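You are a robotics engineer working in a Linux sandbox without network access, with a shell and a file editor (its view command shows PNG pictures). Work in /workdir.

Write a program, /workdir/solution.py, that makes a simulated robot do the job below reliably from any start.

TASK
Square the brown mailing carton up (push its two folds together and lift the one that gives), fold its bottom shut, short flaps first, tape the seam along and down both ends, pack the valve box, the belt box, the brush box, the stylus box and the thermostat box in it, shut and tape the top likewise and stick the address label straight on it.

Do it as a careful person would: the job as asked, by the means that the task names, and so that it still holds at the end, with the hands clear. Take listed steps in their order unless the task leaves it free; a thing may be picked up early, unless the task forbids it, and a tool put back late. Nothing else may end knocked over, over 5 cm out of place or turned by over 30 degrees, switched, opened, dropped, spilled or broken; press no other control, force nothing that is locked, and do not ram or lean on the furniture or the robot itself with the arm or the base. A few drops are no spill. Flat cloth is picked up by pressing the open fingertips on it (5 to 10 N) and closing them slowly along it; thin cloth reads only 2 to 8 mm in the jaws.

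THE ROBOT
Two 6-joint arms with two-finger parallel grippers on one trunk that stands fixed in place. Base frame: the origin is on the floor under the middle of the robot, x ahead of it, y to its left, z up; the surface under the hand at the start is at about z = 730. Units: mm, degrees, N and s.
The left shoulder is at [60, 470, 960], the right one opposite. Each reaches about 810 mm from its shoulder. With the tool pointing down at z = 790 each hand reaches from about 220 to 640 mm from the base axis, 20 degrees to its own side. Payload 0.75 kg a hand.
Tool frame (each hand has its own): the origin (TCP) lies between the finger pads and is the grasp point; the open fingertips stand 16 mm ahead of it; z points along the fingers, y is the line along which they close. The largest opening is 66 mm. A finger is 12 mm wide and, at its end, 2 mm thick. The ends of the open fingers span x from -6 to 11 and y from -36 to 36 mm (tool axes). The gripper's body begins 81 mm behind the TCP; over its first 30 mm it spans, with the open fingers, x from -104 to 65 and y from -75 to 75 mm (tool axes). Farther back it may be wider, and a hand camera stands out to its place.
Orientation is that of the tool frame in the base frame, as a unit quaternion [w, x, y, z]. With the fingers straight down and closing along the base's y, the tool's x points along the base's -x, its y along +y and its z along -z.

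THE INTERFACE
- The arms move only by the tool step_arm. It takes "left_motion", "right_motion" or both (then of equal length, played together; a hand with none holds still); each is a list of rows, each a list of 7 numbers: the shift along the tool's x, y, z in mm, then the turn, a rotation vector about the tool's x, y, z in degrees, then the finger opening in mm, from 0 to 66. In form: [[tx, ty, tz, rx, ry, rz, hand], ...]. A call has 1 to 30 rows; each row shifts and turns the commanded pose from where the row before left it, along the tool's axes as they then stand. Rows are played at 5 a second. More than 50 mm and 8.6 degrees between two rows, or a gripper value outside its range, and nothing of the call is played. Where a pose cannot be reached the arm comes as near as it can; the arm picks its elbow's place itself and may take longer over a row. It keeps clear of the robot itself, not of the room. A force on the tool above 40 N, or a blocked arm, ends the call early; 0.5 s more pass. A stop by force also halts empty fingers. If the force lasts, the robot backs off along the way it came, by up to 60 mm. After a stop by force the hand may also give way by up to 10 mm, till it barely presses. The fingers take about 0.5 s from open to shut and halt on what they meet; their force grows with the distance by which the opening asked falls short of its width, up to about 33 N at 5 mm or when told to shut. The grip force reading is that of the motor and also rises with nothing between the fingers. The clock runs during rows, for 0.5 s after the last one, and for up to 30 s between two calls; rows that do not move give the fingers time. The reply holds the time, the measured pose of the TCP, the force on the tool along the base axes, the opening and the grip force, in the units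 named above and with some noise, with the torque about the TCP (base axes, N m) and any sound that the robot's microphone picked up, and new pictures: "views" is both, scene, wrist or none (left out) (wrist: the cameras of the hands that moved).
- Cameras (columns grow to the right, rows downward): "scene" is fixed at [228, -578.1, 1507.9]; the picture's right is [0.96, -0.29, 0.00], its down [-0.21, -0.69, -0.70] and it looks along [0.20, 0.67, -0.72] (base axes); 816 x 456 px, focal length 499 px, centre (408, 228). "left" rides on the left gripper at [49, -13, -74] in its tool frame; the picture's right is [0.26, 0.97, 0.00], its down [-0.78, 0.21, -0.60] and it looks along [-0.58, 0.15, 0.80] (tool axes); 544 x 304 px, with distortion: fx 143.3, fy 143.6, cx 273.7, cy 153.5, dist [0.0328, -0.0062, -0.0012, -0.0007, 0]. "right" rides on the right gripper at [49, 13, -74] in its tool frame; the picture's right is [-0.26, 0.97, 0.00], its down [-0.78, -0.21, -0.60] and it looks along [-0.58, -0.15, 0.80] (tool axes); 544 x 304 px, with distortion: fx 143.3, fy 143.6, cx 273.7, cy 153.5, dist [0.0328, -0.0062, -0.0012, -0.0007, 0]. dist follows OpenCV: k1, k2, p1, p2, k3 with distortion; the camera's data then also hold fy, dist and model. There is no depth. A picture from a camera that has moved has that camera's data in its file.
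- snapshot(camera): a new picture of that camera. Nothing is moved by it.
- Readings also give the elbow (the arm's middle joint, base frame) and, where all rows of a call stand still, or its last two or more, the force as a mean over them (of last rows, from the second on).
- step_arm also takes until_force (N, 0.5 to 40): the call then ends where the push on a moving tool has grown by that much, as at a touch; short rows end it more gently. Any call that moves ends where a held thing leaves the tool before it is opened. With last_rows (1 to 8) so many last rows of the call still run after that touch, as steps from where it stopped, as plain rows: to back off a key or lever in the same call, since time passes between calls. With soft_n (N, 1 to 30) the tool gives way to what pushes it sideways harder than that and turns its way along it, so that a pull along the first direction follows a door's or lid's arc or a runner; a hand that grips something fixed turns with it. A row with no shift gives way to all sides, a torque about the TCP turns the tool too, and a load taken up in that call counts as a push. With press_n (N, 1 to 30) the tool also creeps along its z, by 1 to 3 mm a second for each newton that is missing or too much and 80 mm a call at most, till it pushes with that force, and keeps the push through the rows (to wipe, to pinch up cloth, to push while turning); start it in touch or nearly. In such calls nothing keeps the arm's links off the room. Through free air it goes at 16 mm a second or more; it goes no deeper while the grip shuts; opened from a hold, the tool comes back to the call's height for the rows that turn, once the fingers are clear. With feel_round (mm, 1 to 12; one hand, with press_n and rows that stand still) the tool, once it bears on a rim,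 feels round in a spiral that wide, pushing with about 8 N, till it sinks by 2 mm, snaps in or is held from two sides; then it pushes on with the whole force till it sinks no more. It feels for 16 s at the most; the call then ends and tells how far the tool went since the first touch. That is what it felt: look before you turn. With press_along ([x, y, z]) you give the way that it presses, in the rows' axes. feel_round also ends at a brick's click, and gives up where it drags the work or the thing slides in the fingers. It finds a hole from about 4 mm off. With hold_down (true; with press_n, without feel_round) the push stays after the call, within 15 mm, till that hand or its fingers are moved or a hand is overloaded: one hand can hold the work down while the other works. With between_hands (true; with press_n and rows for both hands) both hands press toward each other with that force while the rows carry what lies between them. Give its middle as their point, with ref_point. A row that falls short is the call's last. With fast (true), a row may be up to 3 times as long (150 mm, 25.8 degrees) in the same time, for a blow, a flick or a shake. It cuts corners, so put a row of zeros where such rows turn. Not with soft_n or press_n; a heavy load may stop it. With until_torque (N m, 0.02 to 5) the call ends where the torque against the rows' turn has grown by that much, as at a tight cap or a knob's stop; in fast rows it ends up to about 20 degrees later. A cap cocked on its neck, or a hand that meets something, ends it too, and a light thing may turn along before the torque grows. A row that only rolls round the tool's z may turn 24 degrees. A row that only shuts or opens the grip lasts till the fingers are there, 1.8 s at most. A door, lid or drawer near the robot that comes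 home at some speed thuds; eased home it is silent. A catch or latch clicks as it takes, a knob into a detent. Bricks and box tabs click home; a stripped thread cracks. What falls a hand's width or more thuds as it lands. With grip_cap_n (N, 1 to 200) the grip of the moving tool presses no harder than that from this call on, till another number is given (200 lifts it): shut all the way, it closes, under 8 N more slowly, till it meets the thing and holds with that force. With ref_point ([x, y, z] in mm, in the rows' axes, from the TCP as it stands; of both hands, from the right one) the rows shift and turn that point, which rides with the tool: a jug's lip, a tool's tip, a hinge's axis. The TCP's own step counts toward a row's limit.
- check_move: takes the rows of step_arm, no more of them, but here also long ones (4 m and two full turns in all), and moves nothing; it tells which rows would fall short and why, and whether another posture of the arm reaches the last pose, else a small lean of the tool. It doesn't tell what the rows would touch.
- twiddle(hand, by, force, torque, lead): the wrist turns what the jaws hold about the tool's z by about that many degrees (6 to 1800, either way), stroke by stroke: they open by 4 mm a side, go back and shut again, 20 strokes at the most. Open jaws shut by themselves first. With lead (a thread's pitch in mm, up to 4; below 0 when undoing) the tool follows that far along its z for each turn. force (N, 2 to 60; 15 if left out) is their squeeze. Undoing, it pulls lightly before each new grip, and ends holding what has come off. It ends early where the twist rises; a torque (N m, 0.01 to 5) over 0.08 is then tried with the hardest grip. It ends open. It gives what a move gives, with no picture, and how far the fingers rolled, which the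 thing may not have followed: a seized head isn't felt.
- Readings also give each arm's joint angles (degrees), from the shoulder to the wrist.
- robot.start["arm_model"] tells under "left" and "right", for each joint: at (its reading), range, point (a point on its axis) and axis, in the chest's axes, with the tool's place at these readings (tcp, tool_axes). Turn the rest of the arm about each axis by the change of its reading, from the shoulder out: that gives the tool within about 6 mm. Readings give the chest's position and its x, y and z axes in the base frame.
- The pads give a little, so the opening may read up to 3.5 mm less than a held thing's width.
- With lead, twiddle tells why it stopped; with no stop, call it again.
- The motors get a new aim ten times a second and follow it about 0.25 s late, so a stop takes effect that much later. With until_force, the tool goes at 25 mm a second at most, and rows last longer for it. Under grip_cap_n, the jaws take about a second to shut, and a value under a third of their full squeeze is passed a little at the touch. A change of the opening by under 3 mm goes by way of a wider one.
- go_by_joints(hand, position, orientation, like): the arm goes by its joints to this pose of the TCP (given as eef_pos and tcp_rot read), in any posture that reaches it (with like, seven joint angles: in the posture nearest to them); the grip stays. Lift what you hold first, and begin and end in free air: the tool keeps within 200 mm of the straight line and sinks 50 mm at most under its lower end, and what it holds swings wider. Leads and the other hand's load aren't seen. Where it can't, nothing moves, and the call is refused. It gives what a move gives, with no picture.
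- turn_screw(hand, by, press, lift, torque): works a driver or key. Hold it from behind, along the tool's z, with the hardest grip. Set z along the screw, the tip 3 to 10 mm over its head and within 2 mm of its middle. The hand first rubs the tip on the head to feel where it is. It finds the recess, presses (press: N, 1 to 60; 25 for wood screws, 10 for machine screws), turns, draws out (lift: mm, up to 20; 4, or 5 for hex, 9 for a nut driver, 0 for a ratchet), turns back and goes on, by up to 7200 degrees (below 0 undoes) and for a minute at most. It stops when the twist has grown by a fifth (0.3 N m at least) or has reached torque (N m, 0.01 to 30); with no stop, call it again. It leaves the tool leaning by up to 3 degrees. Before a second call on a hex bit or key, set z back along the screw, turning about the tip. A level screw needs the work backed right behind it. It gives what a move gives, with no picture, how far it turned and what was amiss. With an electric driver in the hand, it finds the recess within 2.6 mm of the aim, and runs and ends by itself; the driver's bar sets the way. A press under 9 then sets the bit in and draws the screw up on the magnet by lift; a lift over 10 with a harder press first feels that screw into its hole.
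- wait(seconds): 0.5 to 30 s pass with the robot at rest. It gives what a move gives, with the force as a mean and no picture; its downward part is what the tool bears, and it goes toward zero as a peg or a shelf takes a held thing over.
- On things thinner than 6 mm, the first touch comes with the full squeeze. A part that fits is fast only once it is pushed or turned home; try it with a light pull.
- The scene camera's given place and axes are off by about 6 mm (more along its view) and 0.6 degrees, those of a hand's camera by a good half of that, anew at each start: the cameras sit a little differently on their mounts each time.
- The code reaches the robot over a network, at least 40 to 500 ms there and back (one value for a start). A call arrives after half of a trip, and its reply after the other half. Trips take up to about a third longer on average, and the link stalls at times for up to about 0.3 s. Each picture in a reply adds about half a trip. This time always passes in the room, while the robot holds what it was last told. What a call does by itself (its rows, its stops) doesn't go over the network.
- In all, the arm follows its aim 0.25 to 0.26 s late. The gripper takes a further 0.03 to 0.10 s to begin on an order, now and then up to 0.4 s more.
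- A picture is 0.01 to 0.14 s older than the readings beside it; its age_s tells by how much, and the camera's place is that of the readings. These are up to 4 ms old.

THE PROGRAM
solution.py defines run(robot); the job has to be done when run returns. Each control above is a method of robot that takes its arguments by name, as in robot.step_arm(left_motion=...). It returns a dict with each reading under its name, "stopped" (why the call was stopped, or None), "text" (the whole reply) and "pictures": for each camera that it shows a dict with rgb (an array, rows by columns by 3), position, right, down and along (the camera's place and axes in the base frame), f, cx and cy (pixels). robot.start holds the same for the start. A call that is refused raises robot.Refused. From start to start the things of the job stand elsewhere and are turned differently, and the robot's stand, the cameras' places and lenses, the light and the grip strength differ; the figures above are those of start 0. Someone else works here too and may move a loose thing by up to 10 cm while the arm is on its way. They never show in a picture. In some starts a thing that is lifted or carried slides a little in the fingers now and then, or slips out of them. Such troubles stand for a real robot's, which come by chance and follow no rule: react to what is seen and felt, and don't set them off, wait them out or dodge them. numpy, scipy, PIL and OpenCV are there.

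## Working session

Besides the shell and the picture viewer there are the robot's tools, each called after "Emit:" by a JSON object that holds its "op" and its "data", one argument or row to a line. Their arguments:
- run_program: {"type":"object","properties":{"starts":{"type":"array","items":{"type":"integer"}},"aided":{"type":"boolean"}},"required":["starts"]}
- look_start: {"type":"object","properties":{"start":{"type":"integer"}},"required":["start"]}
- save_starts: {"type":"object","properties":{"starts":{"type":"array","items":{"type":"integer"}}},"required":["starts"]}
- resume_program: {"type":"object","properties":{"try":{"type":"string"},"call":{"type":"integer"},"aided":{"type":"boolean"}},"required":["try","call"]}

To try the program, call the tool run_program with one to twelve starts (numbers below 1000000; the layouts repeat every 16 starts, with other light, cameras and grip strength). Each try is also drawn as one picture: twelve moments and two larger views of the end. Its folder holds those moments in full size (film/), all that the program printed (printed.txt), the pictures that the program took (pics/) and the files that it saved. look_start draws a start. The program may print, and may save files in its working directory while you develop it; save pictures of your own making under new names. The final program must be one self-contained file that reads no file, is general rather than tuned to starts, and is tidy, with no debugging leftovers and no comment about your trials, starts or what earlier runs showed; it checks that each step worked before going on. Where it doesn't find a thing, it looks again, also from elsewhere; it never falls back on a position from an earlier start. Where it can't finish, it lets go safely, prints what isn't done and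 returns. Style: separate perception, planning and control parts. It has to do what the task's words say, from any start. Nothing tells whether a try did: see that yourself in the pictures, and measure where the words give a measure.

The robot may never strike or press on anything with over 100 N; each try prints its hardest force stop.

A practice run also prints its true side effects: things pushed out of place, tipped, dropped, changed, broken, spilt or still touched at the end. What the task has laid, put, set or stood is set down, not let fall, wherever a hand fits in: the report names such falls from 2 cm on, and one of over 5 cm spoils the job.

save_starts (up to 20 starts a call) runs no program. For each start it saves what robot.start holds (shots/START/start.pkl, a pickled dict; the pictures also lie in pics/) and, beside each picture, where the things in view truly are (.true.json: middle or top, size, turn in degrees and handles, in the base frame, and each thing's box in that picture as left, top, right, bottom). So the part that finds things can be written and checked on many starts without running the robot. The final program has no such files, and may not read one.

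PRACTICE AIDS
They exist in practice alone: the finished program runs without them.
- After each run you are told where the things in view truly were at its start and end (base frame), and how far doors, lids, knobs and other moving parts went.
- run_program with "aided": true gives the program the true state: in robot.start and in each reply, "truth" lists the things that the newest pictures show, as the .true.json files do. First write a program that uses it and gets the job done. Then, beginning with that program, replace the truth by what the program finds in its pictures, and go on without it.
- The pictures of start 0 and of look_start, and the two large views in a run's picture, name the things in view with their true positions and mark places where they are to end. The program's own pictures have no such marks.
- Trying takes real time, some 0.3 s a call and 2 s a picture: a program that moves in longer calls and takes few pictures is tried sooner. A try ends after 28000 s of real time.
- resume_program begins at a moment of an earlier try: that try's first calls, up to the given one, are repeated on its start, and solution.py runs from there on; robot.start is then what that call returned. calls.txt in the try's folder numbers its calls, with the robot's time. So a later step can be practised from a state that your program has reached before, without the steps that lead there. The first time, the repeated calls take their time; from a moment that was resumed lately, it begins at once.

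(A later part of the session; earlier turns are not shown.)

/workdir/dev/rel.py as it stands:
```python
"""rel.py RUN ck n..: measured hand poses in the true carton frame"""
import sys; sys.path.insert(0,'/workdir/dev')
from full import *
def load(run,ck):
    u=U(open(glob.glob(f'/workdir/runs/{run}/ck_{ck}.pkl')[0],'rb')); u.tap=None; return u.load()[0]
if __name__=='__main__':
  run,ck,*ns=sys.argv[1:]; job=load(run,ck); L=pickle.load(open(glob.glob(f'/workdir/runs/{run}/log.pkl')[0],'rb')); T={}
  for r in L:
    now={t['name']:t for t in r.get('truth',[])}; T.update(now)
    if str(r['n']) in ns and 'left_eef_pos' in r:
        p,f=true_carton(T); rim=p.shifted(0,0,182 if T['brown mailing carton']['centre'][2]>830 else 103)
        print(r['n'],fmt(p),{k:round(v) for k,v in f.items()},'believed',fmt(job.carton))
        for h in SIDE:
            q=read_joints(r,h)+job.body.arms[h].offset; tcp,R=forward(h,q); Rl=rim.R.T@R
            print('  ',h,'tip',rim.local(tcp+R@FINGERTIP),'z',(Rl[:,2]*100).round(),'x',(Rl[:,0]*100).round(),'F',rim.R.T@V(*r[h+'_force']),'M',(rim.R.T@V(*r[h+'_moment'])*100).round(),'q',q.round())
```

Emit:
{"op": "run_program", "data": {
  "starts": [18,20,23,24,31,33,34,35],
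  "aided": true
}}

```text
start 18: the program ran to its end; ended at 860 s after 436 calls; force stops 0; side effects: none; picture: runs/072_start18/film.png
truly, at the start (base frame, mm): brown mailing carton middle [327.0, -16.0, 732.0], turned -93.0 degrees; valve box middle [292.0, 283.0, 758.0], turned 178.0 degrees; brown mailing carton inside top [283.0, -14.0, 813.0], turned -93.0 degrees; belt box middle [287.0, 400.0, 751.0], turned 178.0 degrees; brush box middle [415.0, 282.0, 753.0], turned 178.0 degrees; stylus box middle [387.0, 400.0, 750.0], turned 178.0 degrees; thermostat box middle [471.0, 382.0, 755.0], turned 178.0 degrees; address label middle [509.0, -280.0, 805.0], turned -90.0 degrees; brown mailing carton left wall middle [329.0, 14.0, 738.0], turned to 2.0 degrees (shut 90.0, open 0.0); brown mailing carton left bottom flap middle [241.0, 18.0, 738.0], turned to 0.0 degrees (shut 90.0, open 0.0); brown mailing carton front bottom flap middle [236.0, -11.0, 732.0], turned to 0.0 degrees (shut 90.0, open 0.0); brown mailing carton left top flap middle [416.0, 9.0, 738.0], turned to 0.0 degrees (shut 90.0, open 0.0); brown mailing carton back wall middle [318.0, -176.0, 741.0], turned to 178.0 degrees (shut 90.0, open 0.0); brown mailing carton back bottom flap middle [227.0, -171.0, 741.0], turned to 0.0 degrees (shut 90.0, open 0.0); order board middle [373.0, 346.0, 734.0], turned 88.0 degrees; brown mailing carton front top flap middle [418.0, -22.0, 732.0], turned to 0.0 degrees (shut 90.0, open 0.0)
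truly, at the end (base frame, mm): brown mailing carton middle [354.0, -72.0, 861.0], turned -54.0 degrees; valve box middle [292.0, 283.0, 758.0], turned 178.0 degrees; brown mailing carton inside top [420.0, -24.0, 906.0], turned -54.0 degrees; belt box middle [287.0, 400.0, 751.0], turned 178.0 degrees; brush box middle [415.0, 282.0, 753.0], turned 178.0 degrees; stylus box middle [387.0, 400.0, 750.0], turned 178.0 degrees; thermostat box middle [471.0, 382.0, 755.0], turned 178.0 degrees; address label middle [509.0, -280.0, 805.0], turned -90.0 degrees; brown mailing carton right bottom flap middle [465.0, -83.0, 906.0], turned to 92.5 degrees (shut 90.0, open 0.0); brown mailing carton left bottom flap middle [379.0, 31.0, 904.0], turned to 95.6 degrees (shut 90.0, open 0.0); brown mailing carton right wall middle [488.0, -117.0, 861.0], turned to 87.8 degrees (shut 90.0, open 0.0); brown mailing carton left wall middle [357.0, 65.0, 861.0], turned to 87.8 degrees (shut 90.0, open 0.0); brown mailing carton front bottom flap middle [387.0, -48.0, 912.0], turned to 90.4 degrees (shut 90.0, open 0.0); brown mailing carton back bottom flap middle [457.0, -5.0, 912.0], turned to 90.3 degrees (shut 90.0, open 0.0); brown mailing carton back wall middle [490.0, 19.0, 861.0], turned to 92.2 degrees (shut 90.0, open 0.0); label feeder middle [535.0, -280.0, 767.0], turned -90.0 degrees
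truly, parts that move: brown mailing carton left wall turns from 90 (shut) to 0 (open) degrees: 2 at the start, 2 to 135 on the way, 87.8 at the end; brown mailing carton left bottom flap turns from 90 (shut) to 0 (open) degrees: 0 at the start, 0 to 157.9 on the way, 95.6 at the end; brown mailing carton front bottom flap turns from 90 (shut) to 0 (open) degrees: 0 at the start, -47.3 to 90.6 on the way, 90.4 at the end; brown mailing carton left top flap turns from 90 (shut) to 0 (open) degrees: 0 at the start, 0 to 0 on the way, -0 at the end; brown mailing carton back wall turns from 90 (shut) to 0 (open) degrees: 178 at the start, 45 to 178 on the way, 92.2 at the end; brown mailing carton back bottom flap turns from 90 (shut) to 0 (open) degrees: 0 at the start, -51.4 to 90.4 on the way, 90.3 at the end; brown mailing carton front top flap turns from 90 (shut) to 0 (open) degrees: 0 at the start, 0 to 1.7 on the way, 1.1 at the end; brown mailing carton back top flap turns from 90 (shut) to 0 (open) degrees: 0 at the start, -0.3 to 1.6 on the way, 0.1 at the end
trouble 197 the tape does not cover the seam and its ends
trouble 277 the tape does not cover the seam and its ends
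trouble 353 the tape does not cover the seam and its ends
trouble 429 the tape does not cover the seam and its ends
UNDONE 15

start 20: the program ran to its end; ended at 1354 s after 729 calls; force stops 0; side effects: order back top is still touched; order front top is still touched; order gun is still touched; picture: runs/072_start20/film.png
truly, at the start (base frame, mm): brown mailing carton middle [361.0, 42.0, 732.0], turned -97.0 degrees; valve box middle [292.0, 395.0, 758.0], turned 121.0 degrees; brown mailing carton inside top [317.0, 47.0, 813.0], turned -97.0 degrees; belt box middle [387.0, 463.0, 751.0], turned 121.0 degrees; brush box middle [359.0, 292.0, 753.0], turned 121.0 degrees; stylus box middle [442.0, 380.0, 750.0], turned 121.0 degrees; thermostat box middle [473.0, 300.0, 755.0], turned 121.0 degrees; address label middle [559.0, -280.0, 805.0], turned -90.0 degrees; order board middle [389.0, 362.0, 734.0], turned 31.0 degrees; brown mailing carton back bottom flap middle [250.0, -105.0, 741.0], turned to 0.0 degrees (shut 90.0, open 0.0); brown mailing carton back wall middle [341.0, -117.0, 741.0], turned to 178.0 degrees (shut 90.0, open 0.0); brown mailing carton front bottom flap middle [271.0, 53.0, 732.0], turned to 0.0 degrees (shut 90.0, open 0.0); brown mailing carton left bottom flap middle [278.0, 83.0, 738.0], turned to 0.0 degrees (shut 90.0, open 0.0); brown mailing carton right bottom flap middle [250.0, -136.0, 735.0], turned to -0.0 degrees (shut 90.0, open 0.0); brown mailing carton left wall middle [365.0, 71.0, 738.0], turned to 2.0 degrees (shut 90.0, open 0.0); brown mailing carton right wall middle [337.0, -147.0, 735.0], turned to 2.0 degrees (shut 90.0, open 0.0)
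truly, at the end (base frame, mm): brown mailing carton middle [408.0, -7.0, 782.0], turned -65.0 degrees; address label middle [559.0, -280.0, 805.0], turned -90.0 degrees; brown mailing carton left top flap middle [306.0, 20.0, 829.0], turned to 90.0 degrees (shut 90.0, open 0.0); brown mailing carton front top flap middle [371.0, -25.0, 833.0], turned to 90.3 degrees (shut 90.0, open 0.0); brown mailing carton back top flap middle [299.0, -65.0, 833.0], turned to 90.3 degrees (shut 90.0, open 0.0); brown mailing carton left wall middle [287.0, 56.0, 782.0], turned to 87.7 degrees (shut 90.0, open 0.0); red tape gun middle [390.0, -158.0, 967.0], turned -48.0 degrees; brown mailing carton back wall middle [262.0, -83.0, 782.0], turned to 92.3 degrees (shut 90.0, open 0.0); brown mailing carton right top flap middle [364.0, -110.0, 829.0], turned to 90.4 degrees (shut 90.0, open 0.0); brown mailing carton right wall middle [382.0, -146.0, 782.0], turned to 87.7 degrees (shut 90.0, open 0.0); label feeder middle [585.0, -280.0, 767.0], turned -90.0 degrees; order board middle [389.0, 362.0, 734.0], turned 31.0 degrees; carton leaflet middle [766.0, -65.0, 863.0], turned -88.0 degrees
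truly, parts that move: brown mailing carton back bottom flap turns from 90 (shut) to 0 (open) degrees: 0 at the start, -56 to 90.4 on the way, 90 at the end; brown mailing carton back wall turns from 90 (shut) to 0 (open) degrees: 178 at the start, 45 to 178 on the way, 92.3 at the end; brown mailing carton front bottom flap turns from 90 (shut) to 0 (open) degrees: 0 at the start, -50.2 to 90.6 on the way, 90 at the end; brown mailing carton left bottom flap turns from 90 (shut) to 0 (open) degrees: 0 at the start, 0 to 157.5 on the way, 89.8 at the end; brown mailing carton right bottom flap turns from 90 (shut) to 0 (open) degrees: -0 at the start, -0 to 153.3 on the way, 89.8 at the end; brown mailing carton left wall turns from 90 (shut) to 0 (open) degrees: 2 at the start, 2 to 135 on the way, 87.7 at the end; brown mailing carton right wall turns from 90 (shut) to 0 (open) degrees: 2 at the start, 2 to 135 on the way, 87.7 at the end; brown mailing carton left top flap turns from 90 (shut) to 0 (open) degrees: 0 at the start, 0 to 130.8 on the way, 90 at the end
trouble 212 the tape does not cover the seam and its ends
trouble 289 the tape does not cover the seam and its ends
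trouble 331 the tape gun does not get round the corner
trouble 596 it found no way there; nothing moved
trouble 683 the tape does not cover the seam and its ends
trouble 727 the tape gun does not get round the corner

start 23: the program ran to its end; ended at 962 s after 479 calls; force stops 0; side effects: none; picture: runs/072_start23/film.png
truly, at the start (base frame, mm): brown mailing carton middle [490.0, 105.0, 732.0], turned -90.0 degrees; valve box middle [430.0, 458.0, 758.0], turned 98.0 degrees; brown mailing carton inside top [445.0, 105.0, 813.0], turned -90.0 degrees; belt box middle [543.0, 484.0, 751.0], turned 98.0 degrees; brush box middle [451.0, 337.0, 753.0], turned 98.0 degrees; stylus box middle [562.0, 386.0, 750.0], turned 98.0 degrees; thermostat box middle [559.0, 300.0, 755.0], turned 98.0 degrees; address label middle [659.0, -230.0, 805.0], turned -90.0 degrees; brown mailing carton back bottom flap middle [399.0, -55.0, 741.0], turned to 0.0 degrees (shut 90.0, open 0.0); brown mailing carton right bottom flap middle [403.0, -85.0, 735.0], turned to -0.0 degrees (shut 90.0, open 0.0); brown mailing carton front bottom flap middle [399.0, 105.0, 732.0], turned to 0.0 degrees (shut 90.0, open 0.0); brown mailing carton left bottom flap middle [403.0, 135.0, 738.0], turned to 0.0 degrees (shut 90.0, open 0.0); brown mailing carton back wall middle [490.0, -55.0, 741.0], turned to 178.0 degrees (shut 90.0, open 0.0); brown mailing carton right wall middle [490.0, -85.0, 735.0], turned to 2.0 degrees (shut 90.0, open 0.0); order board middle [506.0, 390.0, 734.0], turned 8.0 degrees; brown mailing carton left wall middle [490.0, 135.0, 738.0], turned to 2.0 degrees (shut 90.0, open 0.0)
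truly, at the end (base frame, mm): brown mailing carton middle [352.0, -68.0, 861.0], turned -54.0 degrees; valve box middle [430.0, 458.0, 758.0], turned 98.0 degrees; brown mailing carton inside top [419.0, -21.0, 906.0], turned -54.0 degrees; belt box middle [543.0, 484.0, 751.0], turned 98.0 degrees; brush box middle [451.0, 337.0, 753.0], turned 98.0 degrees; stylus box middle [562.0, 386.0, 750.0], turned 98.0 degrees; thermostat box middle [559.0, 300.0, 755.0], turned 98.0 degrees; address label middle [659.0, -230.0, 805.0], turned -90.0 degrees; brown mailing carton left bottom flap middle [378.0, 34.0, 904.0], turned to 95.7 degrees (shut 90.0, open 0.0); brown mailing carton right bottom flap middle [463.0, -80.0, 906.0], turned to 92.9 degrees (shut 90.0, open 0.0); brown mailing carton left wall middle [356.0, 68.0, 861.0], turned to 87.6 degrees (shut 90.0, open 0.0); brown mailing carton right wall middle [486.0, -114.0, 861.0], turned to 87.6 degrees (shut 90.0, open 0.0); brown mailing carton back bottom flap middle [456.0, -2.0, 912.0], turned to 90.3 degrees (shut 90.0, open 0.0); brown mailing carton front bottom flap middle [385.0, -44.0, 912.0], turned to 90.4 degrees (shut 90.0, open 0.0); brown mailing carton back wall middle [489.0, 22.0, 861.0], turned to 92.4 degrees (shut 90.0, open 0.0); brown mailing carton left top flap middle [356.0, 68.0, 774.0], turned to 0.0 degrees (shut 90.0, open 0.0)
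truly, parts that move: brown mailing carton back bottom flap turns from 90 (shut) to 0 (open) degrees: 0 at the start, -57.3 to 90.4 on the way, 90.3 at the end; brown mailing carton right bottom flap turns from 90 (shut) to 0 (open) degrees: -0 at the start, -0 to 153.6 on the way, 92.9 at the end; brown mailing carton front bottom flap turns from 90 (shut) to 0 (open) degrees: 0 at the start, -45.6 to 91.1 on the way, 90.4 at the end; brown mailing carton left bottom flap turns from 90 (shut) to 0 (open) degrees: 0 at the start, 0 to 158 on the way, 95.7 at the end; brown mailing carton back wall turns from 90 (shut) to 0 (open) degrees: 178 at the start, 45 to 178 on the way, 92.4 at the end; brown mailing carton right wall turns from 90 (shut) to 0 (open) degrees: 2 at the start, 2 to 135 on the way, 87.6 at the end; brown mailing carton left wall turns from 90 (shut) to 0 (open) degrees: 2 at the start, 2 to 109.7 on the way, 87.6 at the end; brown mailing carton left top flap turns from 90 (shut) to 0 (open) degrees: 0 at the start, 0 to 0 on the way, 0 at the end
trouble 232 the tape does not cover the seam and its ends
trouble 312 the tape does not cover the seam and its ends
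trouble 391 the tape does not cover the seam and its ends
trouble 472 the tape does not cover the seam and its ends
UNDONE 15

start 24: the program ran to its end; ended at 1008 s after 467 calls; force stops 0; side effects: none; picture: runs/072_start24/film.png
truly, at the start (base frame, mm): brown mailing carton middle [406.0, 18.0, 732.0], turned -87.0 degrees; valve box middle [535.0, 421.0, 758.0], turned 2.0 degrees; brown mailing carton inside top [362.0, 16.0, 813.0], turned -87.0 degrees; belt box middle [549.0, 306.0, 751.0], turned 2.0 degrees; brush box middle [412.0, 413.0, 753.0], turned 2.0 degrees; stylus box middle [449.0, 297.0, 750.0], turned 2.0 degrees; thermostat box middle [365.0, 309.0, 755.0], turned 2.0 degrees; address label middle [597.0, -277.0, 805.0], turned -92.0 degrees; order board middle [459.0, 353.0, 734.0], turned -88.0 degrees; brown mailing carton front bottom flap middle [315.0, 13.0, 732.0], turned to 0.0 degrees (shut 90.0, open 0.0); brown mailing carton left bottom flap middle [317.0, 43.0, 738.0], turned to 0.0 degrees (shut 90.0, open 0.0); brown mailing carton back bottom flap middle [325.0, -147.0, 741.0], turned to 0.0 degrees (shut 90.0, open 0.0); brown mailing carton right bottom flap middle [330.0, -177.0, 735.0], turned to -0.0 degrees (shut 90.0, open 0.0); brown mailing carton left wall middle [404.0, 48.0, 738.0], turned to 2.0 degrees (shut 90.0, open 0.0); brown mailing carton back wall middle [416.0, -141.0, 741.0], turned to 178.0 degrees (shut 90.0, open 0.0); brown mailing carton right wall middle [418.0, -171.0, 735.0], turned to 2.0 degrees (shut 90.0, open 0.0)
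truly, at the end (base frame, mm): brown mailing carton middle [311.0, -73.0, 861.0], turned -56.0 degrees; valve box middle [535.0, 421.0, 758.0], turned 2.0 degrees; brown mailing carton inside top [379.0, -27.0, 906.0], turned -56.0 degrees; belt box middle [549.0, 306.0, 751.0], turned 2.0 degrees; brush box middle [412.0, 413.0, 753.0], turned 2.0 degrees; stylus box middle [449.0, 297.0, 750.0], turned 2.0 degrees; thermostat box middle [365.0, 309.0, 755.0], turned 2.0 degrees; address label middle [597.0, -277.0, 805.0], turned -92.0 degrees; brown mailing carton left bottom flap middle [339.0, 29.0, 905.0], turned to 95.2 degrees (shut 90.0, open 0.0); brown mailing carton right bottom flap middle [422.0, -88.0, 906.0], turned to 93.6 degrees (shut 90.0, open 0.0); brown mailing carton left wall middle [318.0, 63.0, 861.0], turned to 87.6 degrees (shut 90.0, open 0.0); brown mailing carton right wall middle [443.0, -122.0, 861.0], turned to 87.6 degrees (shut 90.0, open 0.0); brown mailing carton back bottom flap middle [416.0, -9.0, 912.0], turned to 90.4 degrees (shut 90.0, open 0.0); brown mailing carton front bottom flap middle [345.0, -50.0, 912.0], turned to 90.4 degrees (shut 90.0, open 0.0); brown mailing carton back wall middle [450.0, 13.0, 861.0], turned to 92.4 degrees (shut 90.0, open 0.0); brown mailing carton left top flap middle [318.0, 63.0, 774.0], turned to 0.0 degrees (shut 90.0, open 0.0)
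truly, parts that move: brown mailing carton front bottom flap turns from 90 (shut) to 0 (open) degrees: 0 at the start, -50.9 to 90.7 on the way, 90.4 at the end; brown mailing carton left bottom flap turns from 90 (shut) to 0 (open) degrees: 0 at the start, 0 to 157.5 on the way, 95.2 at the end; brown mailing carton back bottom flap turns from 90 (shut) to 0 (open) degrees: 0 at the start, -59.4 to 90.5 on the way, 90.4 at the end; brown mailing carton right bottom flap turns from 90 (shut) to 0 (open) degrees: -0 at the start, -0 to 154.8 on the way, 93.6 at the end; brown mailing carton left wall turns from 90 (shut) to 0 (open) degrees: 2 at the start, 2 to 112.8 on the way, 87.6 at the end; brown mailing carton back wall turns from 90 (shut) to 0 (open) degrees: 178 at the start, 45 to 178 on the way, 92.4 at the end; brown mailing carton right wall turns from 90 (shut) to 0 (open) degrees: 2 at the start, 2 to 135 on the way, 87.6 at the end; brown mailing carton left top flap turns from 90 (shut) to 0 (open) degrees: 0 at the start, 0 to 0 on the way, 0 at the end
trouble 225 the tape does not cover the seam and its ends
trouble 304 the tape does not cover the seam and its ends
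trouble 384 the tape does not cover the seam and its ends
trouble 460 the tape does not cover the seam and its ends
UNDONE 15

start 31: the program ran to its end; ended at 1548 s after 781 calls; force stops 0; side effects: none; picture: runs/072_start31/film.png
truly, at the start (base frame, mm): brown mailing carton middle [316.0, 78.0, 732.0], turned -95.0 degrees; valve box middle [355.0, 464.0, 758.0], turned 87.0 degrees; brown mailing carton inside top [271.0, 82.0, 813.0], turned -95.0 degrees; belt box middle [472.0, 468.0, 751.0], turned 87.0 degrees; brush box middle [353.0, 341.0, 753.0], turned 87.0 degrees; stylus box middle [471.0, 368.0, 750.0], turned 87.0 degrees; thermostat box middle [452.0, 285.0, 755.0], turned 87.0 degrees; address label middle [509.0, -280.0, 805.0], turned -90.0 degrees; brown mailing carton back wall middle [301.0, -81.0, 741.0], turned to 178.0 degrees (shut 90.0, open 0.0); brown mailing carton left wall middle [318.0, 108.0, 738.0], turned to 2.0 degrees (shut 90.0, open 0.0); brown mailing carton back bottom flap middle [210.0, -73.0, 741.0], turned to 0.0 degrees (shut 90.0, open 0.0); brown mailing carton front bottom flap middle [225.0, 87.0, 732.0], turned to 0.0 degrees (shut 90.0, open 0.0); brown mailing carton left bottom flap middle [231.0, 116.0, 738.0], turned to 0.0 degrees (shut 90.0, open 0.0); order board middle [417.0, 383.0, 734.0], turned -3.0 degrees; brown mailing carton back top flap middle [392.0, -89.0, 741.0], turned to 0.0 degrees (shut 90.0, open 0.0); brown mailing carton front top flap middle [407.0, 70.0, 732.0], turned to 0.0 degrees (shut 90.0, open 0.0)
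truly, at the end (base frame, mm): brown mailing carton middle [459.0, 26.0, 782.0], turned -58.0 degrees; address label middle [509.0, -280.0, 805.0], turned -90.0 degrees; red tape gun middle [458.0, -442.0, 759.0], turned -9.0 degrees; label feeder middle [535.0, -280.0, 767.0], turned -90.0 degrees; brown mailing carton right wall middle [451.0, -115.0, 782.0], turned to 87.8 degrees (shut 90.0, open 0.0); brown mailing carton right top flap middle [428.0, -81.0, 829.0], turned to 90.0 degrees (shut 90.0, open 0.0); brown mailing carton back wall middle [324.0, -67.0, 782.0], turned to 92.2 degrees (shut 90.0, open 0.0); brown mailing carton back top flap middle [358.0, -45.0, 833.0], turned to 90.2 degrees (shut 90.0, open 0.0); brown mailing carton back bottom flap middle [358.0, -45.0, 732.0], turned to 90.0 degrees (shut 90.0, open 0.0)
truly, parts that move: brown mailing carton back wall turns from 90 (shut) to 0 (open) degrees: 178 at the start, 45 to 178 on the way, 92.2 at the end; brown mailing carton left wall turns from 90 (shut) to 0 (open) degrees: 2 at the start, 2 to 110.9 on the way, 87.8 at the end; brown mailing carton back bottom flap turns from 90 (shut) to 0 (open) degrees: 0 at the start, -56.7 to 90.4 on the way, 90 at the end; brown mailing carton front bottom flap turns from 90 (shut) to 0 (open) degrees: 0 at the start, -47.2 to 90.6 on the way, 90 at the end; brown mailing carton left bottom flap turns from 90 (shut) to 0 (open) degrees: 0 at the start, 0 to 157.1 on the way, 89.8 at the end; brown mailing carton back top flap turns from 90 (shut) to 0 (open) degrees: 0 at the start, -94.8 to 90.3 on the way, 90.2 at the end; brown mailing carton front top flap turns from 90 (shut) to 0 (open) degrees: 0 at the start, -88.8 to 90.3 on the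 way, 90.3 at the end; brown mailing carton left top flap turns from 90 (shut) to 0 (open) degrees: 0 at the start, 0 to 130.7 on the way, 90 at the end
trouble 242 the tape does not cover the seam and its ends
trouble 550 the tape does not cover the seam and its ends
trouble 628 the tape does not cover the seam and its ends
trouble 709 the tape does not cover the seam and its ends
trouble 756 the tape gun does not get round the corner
UNDONE 4

start 33: the program ran to its end; ended at 1171 s after 510 calls; force stops 0; side effects: none; picture: runs/072_start33/film.png
truly, at the start (base frame, mm): brown mailing carton middle [476.0, 92.0, 732.0], turned -97.0 degrees; valve box middle [419.0, 458.0, 758.0], turned 91.0 degrees; brown mailing carton inside top [432.0, 97.0, 813.0], turned -97.0 degrees; belt box middle [534.0, 471.0, 751.0], turned 91.0 degrees; brush box middle [426.0, 335.0, 753.0], turned 91.0 degrees; stylus box middle [542.0, 371.0, 750.0], turned 91.0 degrees; thermostat box middle [529.0, 287.0, 755.0], turned 91.0 degrees; address label middle [659.0, -230.0, 805.0], turned -90.0 degrees; brown mailing carton back bottom flap middle [367.0, -56.0, 741.0], turned to 0.0 degrees (shut 90.0, open 0.0); brown mailing carton left bottom flap middle [393.0, 132.0, 738.0], turned to 0.0 degrees (shut 90.0, open 0.0); brown mailing carton front bottom flap middle [386.0, 103.0, 732.0], turned to 0.0 degrees (shut 90.0, open 0.0); order board middle [487.0, 382.0, 734.0], turned 1.0 degrees; brown mailing carton back wall middle [457.0, -67.0, 741.0], turned to 178.0 degrees (shut 90.0, open 0.0); brown mailing carton left wall middle [480.0, 122.0, 738.0], turned to 2.0 degrees (shut 90.0, open 0.0); brown mailing carton back top flap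 middle [548.0, -78.0, 741.0], turned to 0.0 degrees (shut 90.0, open 0.0); brown mailing carton left top flap middle [567.0, 111.0, 738.0], turned to 0.0 degrees (shut 90.0, open 0.0)
truly, at the end (base frame, mm): brown mailing carton middle [458.0, 59.0, 782.0], turned -82.0 degrees; address label middle [336.0, 39.0, 835.0], turned 8.0 degrees; brown mailing carton left top flap middle [369.0, 115.0, 829.0], turned to 89.9 degrees (shut 90.0, open 0.0)
truly, parts that move: brown mailing carton back bottom flap turns from 90 (shut) to 0 (open) degrees: 0 at the start, -57 to 90.5 on the way, 90 at the end; brown mailing carton left bottom flap turns from 90 (shut) to 0 (open) degrees: 0 at the start, 0 to 158.1 on the way, 89.7 at the end; brown mailing carton front bottom flap turns from 90 (shut) to 0 (open) degrees: 0 at the start, -53.9 to 91.1 on the way, 90 at the end; brown mailing carton back wall turns from 90 (shut) to 0 (open) degrees: 178 at the start, 45 to 178 on the way, 92.3 at the end; brown mailing carton left wall turns from 90 (shut) to 0 (open) degrees: 2 at the start, 2 to 111 on the way, 87.7 at the end; brown mailing carton back top flap turns from 90 (shut) to 0 (open) degrees: 0 at the start, -91.5 to 90.3 on the way, 90.2 at the end; brown mailing carton left top flap turns from 90 (shut) to 0 (open) degrees: 0 at the start, 0 to 130.7 on the way, 89.9 at the end; brown mailing carton front top flap turns from 90 (shut) to 0 (open) degrees: 0 at the start, -89.7 to 90.3 on the way, 90.2 at the end
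UNDONE 0

start 34: the program ran to its end; ended at 1449 s after 753 calls; force stops 0; side effects: none; picture: runs/072_start34/film.png
truly, at the start (base frame, mm): brown mailing carton middle [327.0, -16.0, 732.0], turned -93.0 degrees; valve box middle [292.0, 283.0, 758.0], turned 178.0 degrees; brown mailing carton inside top [283.0, -14.0, 813.0], turned -93.0 degrees; belt box middle [287.0, 400.0, 751.0], turned 178.0 degrees; brush box middle [415.0, 282.0, 753.0], turned 178.0 degrees; stylus box middle [387.0, 401.0, 750.0], turned 178.0 degrees; thermostat box middle [471.0, 382.0, 755.0], turned 178.0 degrees; address label middle [509.0, -280.0, 805.0], turned -90.0 degrees; brown mailing carton left wall middle [329.0, 14.0, 738.0], turned to 2.0 degrees (shut 90.0, open 0.0); brown mailing carton left top flap middle [416.0, 9.0, 738.0], turned to 0.0 degrees (shut 90.0, open 0.0); brown mailing carton front top flap middle [418.0, -21.0, 732.0], turned to 0.0 degrees (shut 90.0, open 0.0); brown mailing carton left bottom flap middle [241.0, 18.0, 738.0], turned to 0.0 degrees (shut 90.0, open 0.0); brown mailing carton front bottom flap middle [236.0, -11.0, 732.0], turned to 0.0 degrees (shut 90.0, open 0.0); brown mailing carton back wall middle [318.0, -176.0, 741.0], turned to 178.0 degrees (shut 90.0, open 0.0); brown mailing carton back top flap middle [410.0, -181.0, 741.0], turned to 0.0 degrees (shut 90.0, open 0.0); order board middle [373.0, 346.0, 734.0], turned 88.0 degrees
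truly, at the end (base frame, mm): brown mailing carton middle [481.0, 17.0, 782.0], turned -58.0 degrees; address label middle [509.0, -280.0, 805.0], turned -90.0 degrees; brown mailing carton left top flap middle [377.0, 33.0, 829.0], turned to 90.0 degrees (shut 90.0, open 0.0); brown mailing carton right top flap middle [449.0, -90.0, 829.0], turned to 90.0 degrees (shut 90.0, open 0.0); label feeder middle [535.0, -280.0, 767.0], turned -90.0 degrees; brown mailing carton left wall middle [354.0, 67.0, 782.0], turned to 87.7 degrees (shut 90.0, open 0.0); brown mailing carton right wall middle [472.0, -124.0, 782.0], turned to 87.7 degrees (shut 90.0, open 0.0); brown mailing carton front top flap middle [446.0, -4.0, 833.0], turned to 90.3 degrees (shut 90.0, open 0.0); brown mailing carton back top flap middle [380.0, -52.0, 833.0], turned to 90.2 degrees (shut 90.0, open 0.0); brown mailing carton back wall middle [345.0, -74.0, 782.0], turned to 92.3 degrees (shut 90.0, open 0.0); order board middle [373.0, 346.0, 734.0], turned 88.0 degrees; red tape gun middle [449.0, -447.0, 759.0], turned -10.0 degrees; red t-shirt middle [646.0, 273.0, 760.0]; carton leaflet middle [713.0, -79.0, 863.0], turned -91.0 degrees
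truly, parts that move: brown mailing carton left wall turns from 90 (shut) to 0 (open) degrees: 2 at the start, 2 to 111.1 on the way, 87.7 at the end; brown mailing carton left top flap turns from 90 (shut) to 0 (open) degrees: 0 at the start, 0 to 130.7 on the way, 90 at the end; brown mailing carton front top flap turns from 90 (shut) to 0 (open) degrees: 0 at the start, -91.3 to 90.4 on the way, 90.3 at the end; brown mailing carton left bottom flap turns from 90 (shut) to 0 (open) degrees: 0 at the start, 0 to 157.4 on the way, 89.7 at the end; brown mailing carton front bottom flap turns from 90 (shut) to 0 (open) degrees: 0 at the start, -52.2 to 90.7 on the way, 90 at the end; brown mailing carton back wall turns from 90 (shut) to 0 (open) degrees: 178 at the start, 45 to 178 on the way, 92.3 at the end; brown mailing carton back top flap turns from 90 (shut) to 0 (open) degrees: 0 at the start, -93.5 to 90.3 on the way, 90.2 at the end; brown mailing carton back bottom flap turns from 90 (shut) to 0 (open) degrees: 0 at the start, -57.2 to 90.4 on the way, 90 at the end
trouble 146 the handle does not lie right in the fingers
trouble 178 the handle does not lie right in the fingers
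trouble 265 the tape does not cover the seam and its ends
trouble 554 the tape gun does not get round the corner
trouble 669 the tape does not cover the seam and its ends
trouble 752 the tape does not cover the seam and its ends

start 35: the program ran to its end; ended at 1183 s after 581 calls; force stops 0; side effects: none; picture: runs/072_start35/film.png
truly, at the start (base frame, mm): valve box middle [319.0, 285.0, 758.0], turned -175.0 degrees; brown mailing carton inside top [333.0, -34.0, 813.0], turned -67.0 degrees; belt box middle [299.0, 400.0, 751.0], turned -175.0 degrees; brush box middle [441.0, 300.0, 753.0], turned -175.0 degrees; stylus box middle [398.0, 414.0, 750.0], turned -175.0 degrees; thermostat box middle [483.0, 406.0, 755.0], turned -175.0 degrees; address label middle [550.0, -310.0, 805.0], turned -97.0 degrees; brown mailing carton left bottom flap middle [282.0, -23.0, 738.0], turned to 0.0 degrees (shut 90.0, open 0.0); brown mailing carton front bottom flap middle [290.0, -52.0, 732.0], turned to 0.0 degrees (shut 90.0, open 0.0); brown mailing carton left wall middle [362.0, 11.0, 738.0], turned to 2.0 degrees (shut 90.0, open 0.0); brown mailing carton back bottom flap middle [353.0, -199.0, 741.0], turned to 0.0 degrees (shut 90.0, open 0.0); order board middle [391.0, 358.0, 734.0], turned 95.0 degrees; brown mailing carton left top flap middle [442.0, 46.0, 738.0], turned to 0.0 degrees (shut 90.0, open 0.0); brown mailing carton back wall middle [437.0, -163.0, 741.0], turned to 178.0 degrees (shut 90.0, open 0.0); brown mailing carton front top flap middle [458.0, 20.0, 732.0], turned to 0.0 degrees (shut 90.0, open 0.0); brown mailing carton back top flap middle [521.0, -127.0, 741.0], turned to 0.0 degrees (shut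 90.0, open 0.0)
truly, at the end (base frame, mm): brown mailing carton middle [439.0, 24.0, 782.0], turned -59.0 degrees; address label middle [550.0, -310.0, 805.0], turned -97.0 degrees; brown mailing carton left top flap middle [335.0, 40.0, 829.0], turned to 90.0 degrees (shut 90.0, open 0.0); brown mailing carton left wall middle [312.0, 74.0, 782.0], turned to 87.7 degrees (shut 90.0, open 0.0); brown mailing carton front top flap middle [404.0, 3.0, 833.0], turned to 90.3 degrees (shut 90.0, open 0.0); brown mailing carton back top flap middle [337.0, -45.0, 833.0], turned to 90.2 degrees (shut 90.0, open 0.0); brown mailing carton right top flap middle [406.0, -83.0, 829.0], turned to 90.0 degrees (shut 90.0, open 0.0); brown mailing carton back wall middle [302.0, -66.0, 782.0], turned to 92.3 degrees (shut 90.0, open 0.0); brown mailing carton right wall middle [429.0, -117.0, 782.0], turned to 87.7 degrees (shut 90.0, open 0.0); order board middle [391.0, 358.0, 734.0], turned 95.0 degrees; label feeder middle [576.0, -313.0, 767.0], turned -97.0 degrees; carton leaflet middle [755.0, -109.0, 863.0], turned -93.0 degrees; red tape gun middle [443.0, -469.0, 759.0], turned 10.0 degrees
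truly, parts that move: brown mailing carton left bottom flap turns from 90 (shut) to 0 (open) degrees: 0 at the start, 0 to 156.8 on the way, 89.8 at the end; brown mailing carton front bottom flap turns from 90 (shut) to 0 (open) degrees: 0 at the start, -50.6 to 90.7 on the way, 90 at the end; brown mailing carton left wall turns from 90 (shut) to 0 (open) degrees: 2 at the start, 2 to 135 on the way, 87.7 at the end; brown mailing carton back bottom flap turns from 90 (shut) to 0 (open) degrees: 0 at the start, -57.3 to 90.5 on the way, 90 at the end; brown mailing carton left top flap turns from 90 (shut) to 0 (open) degrees: 0 at the start, 0 to 130.7 on the way, 90 at the end; brown mailing carton back wall turns from 90 (shut) to 0 (open) degrees: 178 at the start, 45 to 178 on the way, 92.3 at the end; brown mailing carton front top flap turns from 90 (shut) to 0 (open) degrees: 0 at the start, -96.1 to 90.3 on the way, 90.3 at the end; brown mailing carton back top flap turns from 90 (shut) to 0 (open) degrees: 0 at the start, -92.1 to 90.3 on the way, 90.2 at the end
trouble 468 an arm cannot follow its path
trouble 500 an arm cannot follow its path
trouble 534 an arm cannot follow its path
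trouble 568 an arm cannot follow its path
UNDONE 3
```

```bash
cd /workdir/dev; python3 gv.py 072 2>&1 | cut -c1-330
```

```text
072 18 170 taped 0.00 
   128,-1,-58/-9 127,3,-38/-8R 128,3,-19/-8R 118,5,13/-13 90,4,14/-3 57,12,14/3RR 25,11,14/1R -31,11,14/5RR -57,16,15/14 -85,17,15/36 -129,23,-16/55 -123,31,-28/51 -122,32,-61/49S -121,35,-84/47
072 18 250 taped 0.00 
   129,17,-67/-8 128,17,-48/-8 129,19,-30/-8 129,20,0/-10 125,17,4/2 123,16,7/3 124,15,7/4 122,15,9/5 65,21,18/-4 37,24,14/-3 4,22,13/-5 -49,23,14/-2 -55,24,15/14 -76,22,16/39 -126,26,-17/56 -122,29,-33/51 -124,32,-69/47 -124,35,-84/46
072 18 326 taped 0.00 
   129,3,-65/-8 129,5,-44/-7R 129,7,-25/-7R 123,10,9/-12 91,9,14/-3R 56,5,14/3RR 22,3,14/1R -31,-2,14/5RR -52,-4,14/15R -78,-2,16/39R -130,3,-17/56 -122,12,-29/52 -122,18,-63/49 -123,21,-83/47
072 18 402 taped 0.00 
   127,1,-58/-9 129,3,-41/-8R 128,3,-23/-8R 119,7,10/-13 91,2,14/-3 59,-2,14/3RR 27,-1,14/2R -29,-4,13/5RR -53,-4,14/15R -81,-5,14/37R -127,-2,-16/56R -125,11,-34/50 -123,15,-67/47 -124,23,-83/46
072 20 185 taped 0.00 
   128,-2,-59/-11R 129,2,-61/-8 128,4,-40/-8 129,4,-22/-7R 122,8,11/-13 97,5,14/-4R 58,1,14/2R 26,-3,14/0R -27,-5,13/5RR -45,-6,14/16R -72,-10,15/39R -109,-2,16/62RR -141,-14,-22/53 -126,-3,-40/51 -124,4,-65/49 -124,7,-83/47
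072 20 262 taped 0.00 
   129,-2,-57/-10 128,1,-59/-8 129,5,-40/-7R 129,5,-20/-7R 117,6,13/-13 93,6,15/-3 57,-3,14/3RR 23,-5,13/1R -31,-6,13/5RR -53,-6,14/15R -81,-7,15/38R -127,-9,-15/56 -126,-2,-27/52 -124,3,-57/50 -123,10,-82/48
072 20 331 Trouble with " 
   130,-5,-57/-10 129,0,-39/-10R 129,4,-20/-9 132,10,9/-9 121,8,12/2 127,3,-17/19R
072 20 415 taped 1.00 
   130,-2,-59/-10 128,4,-39/-10R 129,10,-20/-9R 126,11,9/-12 100,4,14/-2R 60,4,14/3R 26,-4,14/1R -27,-6,14/5RR -46,-5,14/16R -73,-8,15/39R -107,-4,15/64RR -142,-16,-27/53 -124,-8,-42/52 -123,-2,-64/50R -123,6,-84/48
072 20 656 taped 0.00 
   128,1,-57/-10R 128,6,-59/-8 128,10,-39/-7SR 127,12,-20/-7R 122,14,10/-12 94,11,15/-3 58,4,14/3RR 28,-3,14/1R -30,-6,14/4RR -49,-10,14/16R -78,-15,14/38R -126,-6,-18/55R -127,-9,-31/51 -125,-6,-60/50 -123,0,-79/49
072 20 727 Trouble with " 
   128,-2,-62/-9R 126,5,-62/-8 126,8,-64/-7R 127,11,-43/-6RSR 128,13,-26/-5R 133,16,2/-8 115,18,10/2 129,14,-15/20
072 23 205 taped 0.00 
   128,-9,-63/-7 128,-5,-46/-7 128,-1,-28/-7 128,0,2/-10 120,-0,10/1R 82,-3,15/-3 54,-6,14/1RR 22,-12,14/0R -33,-9,14/5RR -47,-5,14/18R -72,-4,14/41R -110,7,15/63R -147,3,-32/52 -125,17,-50/50 -124,23,-74/47 -127,24,-87/46
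072 23 285 taped 0.00 
   126,-8,-60/-7R 127,-6,-43/-7 126,-2,-24/-7 122,-2,8/-11 90,-4,14/-3SR 53,-14,14/2R 21,-11,13/1R -35,-12,14/4RR -57,-11,14/14R -81,-9,15/39R -132,-1,-18/55 -127,-1,-29/52R -128,-2,-45/49 -124,3,-66/47 -123,3,-77/47
072 23 364 taped 0.43 
   127,-3,-63/-8 130,-1,-45/-6 127,1,-25/-7R 123,6,7/-11 90,7,15/-3R 56,-4,13/2RR 21,-10,14/0R -32,-8,14/5RR -46,-6,14/17R -77,-4,14/40R -129,2,-20/55 -124,6,-34/50 -123,15,-70/47 -123,26,-83/47
072 23 445 taped 0.57 
   129,-0,-62/-7 127,2,-39/-7 130,7,-21/-6 119,5,13/-12R 91,5,15/-3 61,6,14/4R 26,6,14/1R -31,-2,14/4RR -55,-2,15/14R -90,-2,14/34R -128,7,-13/55R -125,10,-25/51 -123,17,-61/47 -123,32,-78/46 -123,34,-82/46
072 24 197 taped 0.00 
   130,9,-56/-7 129,11,-35/-7 129,14,-16/-7 119,14,15/-12 93,11,14/-3 60,14,14/4RR 25,12,14/2R -27,6,14/6RR -52,2,14/15R -91,0,14/34R -128,2,-13/55R -123,13,-30/50R -124,18,-62/47 -125,25,-80/45 -126,25,-85/45
072 24 276 taped 0.00 
   129,4,-61/-7 128,10,-38/-6 129,11,-21/-6 113,12,14/-13 86,9,15/-3 54,5,14/3RR 18,-2,14/1R -34,-1,14/5RR -55,-3,14/16R -76,-1,16/41R -136,5,-26/53 -125,17,-35/51 -125,24,-66/48 -124,28,-85/47
072 24 356 taped 0.00 
   128,6,-57/-7 128,9,-35/-7 128,10,-17/-7 110,11,17/-13 88,8,14/-3 53,6,14/3RR 21,-0,14/2R -34,0,14/5RR -57,-1,14/14R -85,-1,15/37R -132,6,-16/55 -124,22,-27/52 -123,22,-60/49 -125,28,-83/46
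072 24 432 taped 0.00 
   128,10,-56/-7 127,13,-56/-6 128,16,-39/-5 129,16,-21/-5 114,19,13/-12 87,18,15/-3 55,15,14/3 22,13,14/2 -31,12,14/5 -53,7,14/16R -79,5,15/40R -138,7,-24/53 -124,23,-32/51 -124,27,-66/48 -123,29,-83/47
072 31 215 taped 0.00 
   127,5,-65/-8 128,8,-46/-7 127,12,-26/-8 124,11,5/-11 123,8,8/1R 104,8,14/0 62,9,14/3RR 28,9,14/1R -28,9,14/5RR -49,4,14/15R -76,-2,15/39R -111,5,15/62R -141,1,-24/54 -125,19,-51/48R -124,19,-72/47 -126,26,-86/46
072 31 290 taped 1.00 
   128,-4,-61/-8 127,1,-42/-7R 126,3,-23/-7R 120,4,9/-12 91,4,14/-3 57,9,14/3RR 23,7,14/1R -33,6,14/5RR -53,0,14/15R -85,-4,15/37R -130,1,-18/55 -125,9,-29/52R -122,18,-63/48 -123,23,-81/47
072 31 523 taped 0.00 
   128,5,-61/-8R 128,9,-41/-8SR 128,9,-24/-7R 124,8,7/-11 122,8,11/2R 90,4,15/-2 55,-8,14/3R 21,-12,13/1RR -36,-11,14/4RR -56,-17,14/15R -82,-17,16/38RR -133,-7,-23/54 -126,-8,-31/52 -126,-3,-65/49 -122,0,-79/49
072 31 601 taped 0.00 
   129,7,-58/-8R 128,11,-37/-8 128,13,-19/-7SR 117,12,14/-13 93,10,14/-3 57,8,14/3RR 22,-0,14/1R -34,-4,14/4RR -56,-7,14/15R -84,-11,15/37R -128,-3,-19/55R -126,6,-33/50 -125,20,-68/48 -126,22,-82/47
072 31 682 taped 0.00 
   129,-5,-67/-7R 128,1,-44/-7RSR 128,4,-24/-7R 123,9,6/-11 124,6,7/3R 124,6,7/4 116,4,13/4 72,1,15/-4 43,-10,13/-0RR 11,-12,14/-2R -46,-17,14/1RR -52,-15,14/16 -79,-18,15/40R -134,-7,-24/54RR -127,-1,-35/51 -126,2,-66/49 -126,7,-81/48
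072 31 756 Trouble with " 
   127,23,-74/-7 129,27,-58/-7 128,31,-39/-7 128,34,-8/-9 128,29,-10/4 128,30,-9/5 129,26,-7/6 128,26,-6/7 128,31,-0/8 117,33,10/8
072 33 186 taped 1.00 
   129,-1,-57/-9R 128,-1,-38/-9 127,2,-20/-10R 118,4,12/-12 91,1,15/-3 57,4,14/3RR 27,6,14/2R -28,5,14/6RR -53,2,14/15R -86,2,14/35R -128,-0,-17/56R -125,1,-19/55R -124,6,-52/52R -122,15,-75/49
072 33 435 taped 1.00 
   126,1,-53/-11RSR 128,6,-34/-10SR 125,8,-13/-10R 120,9,17/-12 95,3,15/-2 60,5,14/4RR 28,3,13/2R -29,4,14/6RR -56,6,14/15R -88,1,15/35R -126,2,-14/56R -127,3,-20/55R -126,15,-57/50RSR -126,19,-79/48R
072 34 238 taped 0.00 
   130,-0,-62/-8 128,3,-63/-6 129,9,-44/-6 130,8,-27/-6 124,11,6/-11 121,7,8/1R 89,5,14/-3 57,-3,14/2RR 27,-5,13/1R -28,-5,13/5RR -48,-6,14/15R -76,-8,15/39R -129,-1,-20/54R -124,18,-36/49R -124,22,-67/46 -124,26,-83/45
072 34 316 taped 1.00 
   130,-1,-58/-8 128,-0,-38/-8 128,5,-20/-8R 119,10,11/-13 92,6,14/-3 58,5,14/2RR 23,5,14/-0R -29,-5,14/4RR -52,-4,15/14R -83,-7,16/36R -127,-4,-14/56R -126,4,-34/49 -123,16,-64/47 -125,20,-82/46
072 34 554 Trouble with " 
   127,9,-61/-9R 126,12,-40/-9 126,15,-23/-8 123,14,8/-12 114,18,11/0 127,16,-23/18
072 34 642 taped 0.00 
   128,9,-60/-8R 127,14,-40/-8 128,16,-22/-8 122,15,8/-12 114,19,11/-1 89,15,14/-2 56,19,14/2 19,16,15/-1S -31,22,15/4 -46,21,15/16 -73,18,16/40 -132,21,-21/54 -126,36,-40/48 -127,37,-73/46 -129,38,-86/45
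072 34 725 taped 0.00 
   126,2,-64/-8R 126,7,-42/-8 126,10,-25/-8 125,12,3/-10 123,12,7/3SR 123,10,6/4 121,9,10/5 73,9,16/-4 42,-7,14/-1RR 10,-12,13/-3R -46,-9,14/1RR -52,-9,14/15 -80,-13,15/39R -133,3,-22/54 -127,11,-38/50 -125,29,-72/47 -129,29,-85/46
072 35 198 taped 1.00 
   128,-5,-57/-11R 128,-2,-40/-11 129,-2,-20/-10R 122,5,9/-12 97,5,14/-2R 60,6,15/3R 28,3,14/2R -29,-5,13/5RR -52,-5,14/15R -88,-5,15/35R -126,-7,-19/56R -125,-8,-18/56R -124,-5,-49/54R -122,-0,-71/51
072 35 444 taped 1.00 
   128,-3,-55/-11RSR 128,1,-33/-11SR 129,3,-15/-10R 124,4,12/-12 98,4,15/-2 60,2,14/2RR 28,-3,14/1R -27,-2,14/5RR -54,-2,15/14R -88,-5,15/34R -127,-2,-9/55R -125,-12,-10/56R -124,-4,-46/52R -121,-3,-63/51SR
```

```bash
cd /workdir/dev; cat gv.py tp.py gh.py gunlog.py; for s in 18 20 23 24 31 33 34 35; do echo $s $(grep -m1 -- "-- (126, -46" ../runs/072_start$s/dev.txt | awk '{print $NF}'); done
```

```text
"""gv.py RUNPREFIX..: true roller (u,v,z,lean) at each roll mark beside the believed v"""
import sys; sys.path.insert(0,'/workdir/dev')
from full import *
import re
for d in sorted(sum((glob.glob(f'/workdir/runs/{a}*') for a in sys.argv[1:]),[])):
    try: L=pickle.load(open(d+'/log.pkl','rb'))
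    except Exception: continue
    T={}; R={}
    for r in L:
        now={t['name']:t for t in r.get('truth',[])}; T.update(now)
        if 'red tape gun' in now and 'brown mailing carton' in T and T['brown mailing carton']['centre'][2]>750:
            p,f=true_carton(T); rim=p.shifted(0,0,182 if T['brown mailing carton']['centre'][2]>830 else 103)
            t=now['red tape gun']; dd=rim.R.T@(V(*t['handles'][0])-V(*t['centre'])); c=rim.local(V(*t['centre']))
            Ln=np.degrees(np.arctan2(-dd[0],dd[2]))-10.6; co,s=cos_sin(Ln); R[r['n']]=(c[0]+141*s-48*co,c[1]-1.5*dd[1],c[2]-141*co-48*s,Ln)
    o=[]
    for l in open(d+'/dev.txt'):
        m=re.match(r'\s*(\d+) -- \((.*?)\) (\S+) (\S+) (\S+) \[.*?\] (\S+) (.*) \[.*\] ?(\S*)',l)
        if m:
            n=int(m[1]); k=R.get(n)
            if k: o.append('%.0f,%.0f,%.0f/%.0f'%k+''.join(w[0] for w in m[7].split(', ') if w!='None').upper())
        if o and ('taped' in l or 'Trouble' in l): print(d[-11:].replace('_start',' '),n,l.strip()[:14],'\n  ',*o); o=[]
"""tp.py RUNPREFIX..: compact table of the tape passes"""
import sys,glob,re
for d in sorted(sum((glob.glob(f'/workdir/runs/{a}*') for a in sys.argv[1:]),[])):
    o=[]; g=''
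    for l in open(d+'/dev.txt'):
        m=re.match(r'\s*(\d+) see GUN \((.*?),(.*?),(.*?)\).*true \((.*?),(.*?),(.*?)\)',l)
        if m: v=list(map(float,m.groups())); g=f'gun {v[1]-v[4]:.0f},{v[2]-v[5]:.0f},{v[3]-v[6]:.0f}'
        m=re.match(r'\s*(\d+) -- \((.*?)\) (\S+) (\S+) (\S+) \[.*?\] (\S+) (.*) \[.*\] ?(\S*)',l)
        if m: o.append(f"{m[3]},{m[4]},{m[5]}:{float(m[6])-21.5:.1f}/{m[8]}"+''.join(w[0] for w in m[7].split(', ') if w!='None').upper()); n=m[1]
        if o and ('taped' in l or 'Trouble' in l): print(d[-11:].replace('_start',' '),n,g,l.strip()[:20],'\n  ',*o); o=[]
"""gh.py RUN a b: the gun's handle point and axis in the (calibrated) tool frame"""
from rel import *
run=sys.argv[1]; a,b=map(int,sys.argv[2:4]); job=load(run,6)
for r in pickle.load(open(f'/workdir/runs/{run}/log.pkl','rb')):
    g=[t for t in r.get('truth',[]) if t['name']=='red tape gun']
    if a<=r['n']<=b and g and 'right_eef_pos' in r and 15<r['right_grip_width']<30:
        tcp,R=forward('right',read_joints(r,'right')+job.body.arms['right'].offset); c=(V(*g[0]['centre'])-tcp)@R; h=(V(*g[0]['handles'][0])-tcp)@R
        print(r['n'],c.round(),h.round(),'tilt %.0f'%np.degrees((c-h)[2]/95),r['right_grip_width'],r['right_gripper_force'],r.get('heard') or '')
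import sys; sys.path.insert(0,'/workdir/dev')
from full import *
def show(run,a=0,b=9999):
    L=pickle.load(open(glob.glob(f'/workdir/runs/{run}/log.pkl')[0],'rb')); T={}
    for r in L:
        now={t['name']:t for t in r.get('truth',[])}; T.update(now)
        if a<=r['n']<=b and r.get('call')=='step_arm' and 'red tape gun' in now and 'brown mailing carton' in T:
            p,f=true_carton(T); rim=p.shifted(0,0,182 if T['brown mailing carton']['centre'][2]>830 else 103)
            t=now['red tape gun']; d=rim.R.T@(V(*t['handles'][0])-V(*t['centre'])); c=rim.local(V(*t['centre']))
            Ln=np.degrees(np.arctan2(-d[0],d[2]))-10.6; co,s=cos_sin(Ln); ro=V(c[0]+141*s-48*co,c[1]-1.5*d[1],c[2]-141*co-48*s)
            if ro[2]<120 and abs(ro[1])<150: print(r['n'],ro.round().astype(int),'lean %.0f side %.0f yaw %.0f'%(Ln,np.degrees(d[1]/np.linalg.norm(d)),t['yaw']-p.yaw),r['right_grip_width'],fmt(p),r.get('heard',''))
if __name__=='__main__': show(sys.argv[1],*map(int,sys.argv[2:]))
18 26.1
20 25.8
23 22.7
24 20.6
31 22.8
33 32.6
34 21.0
35 33.5
```

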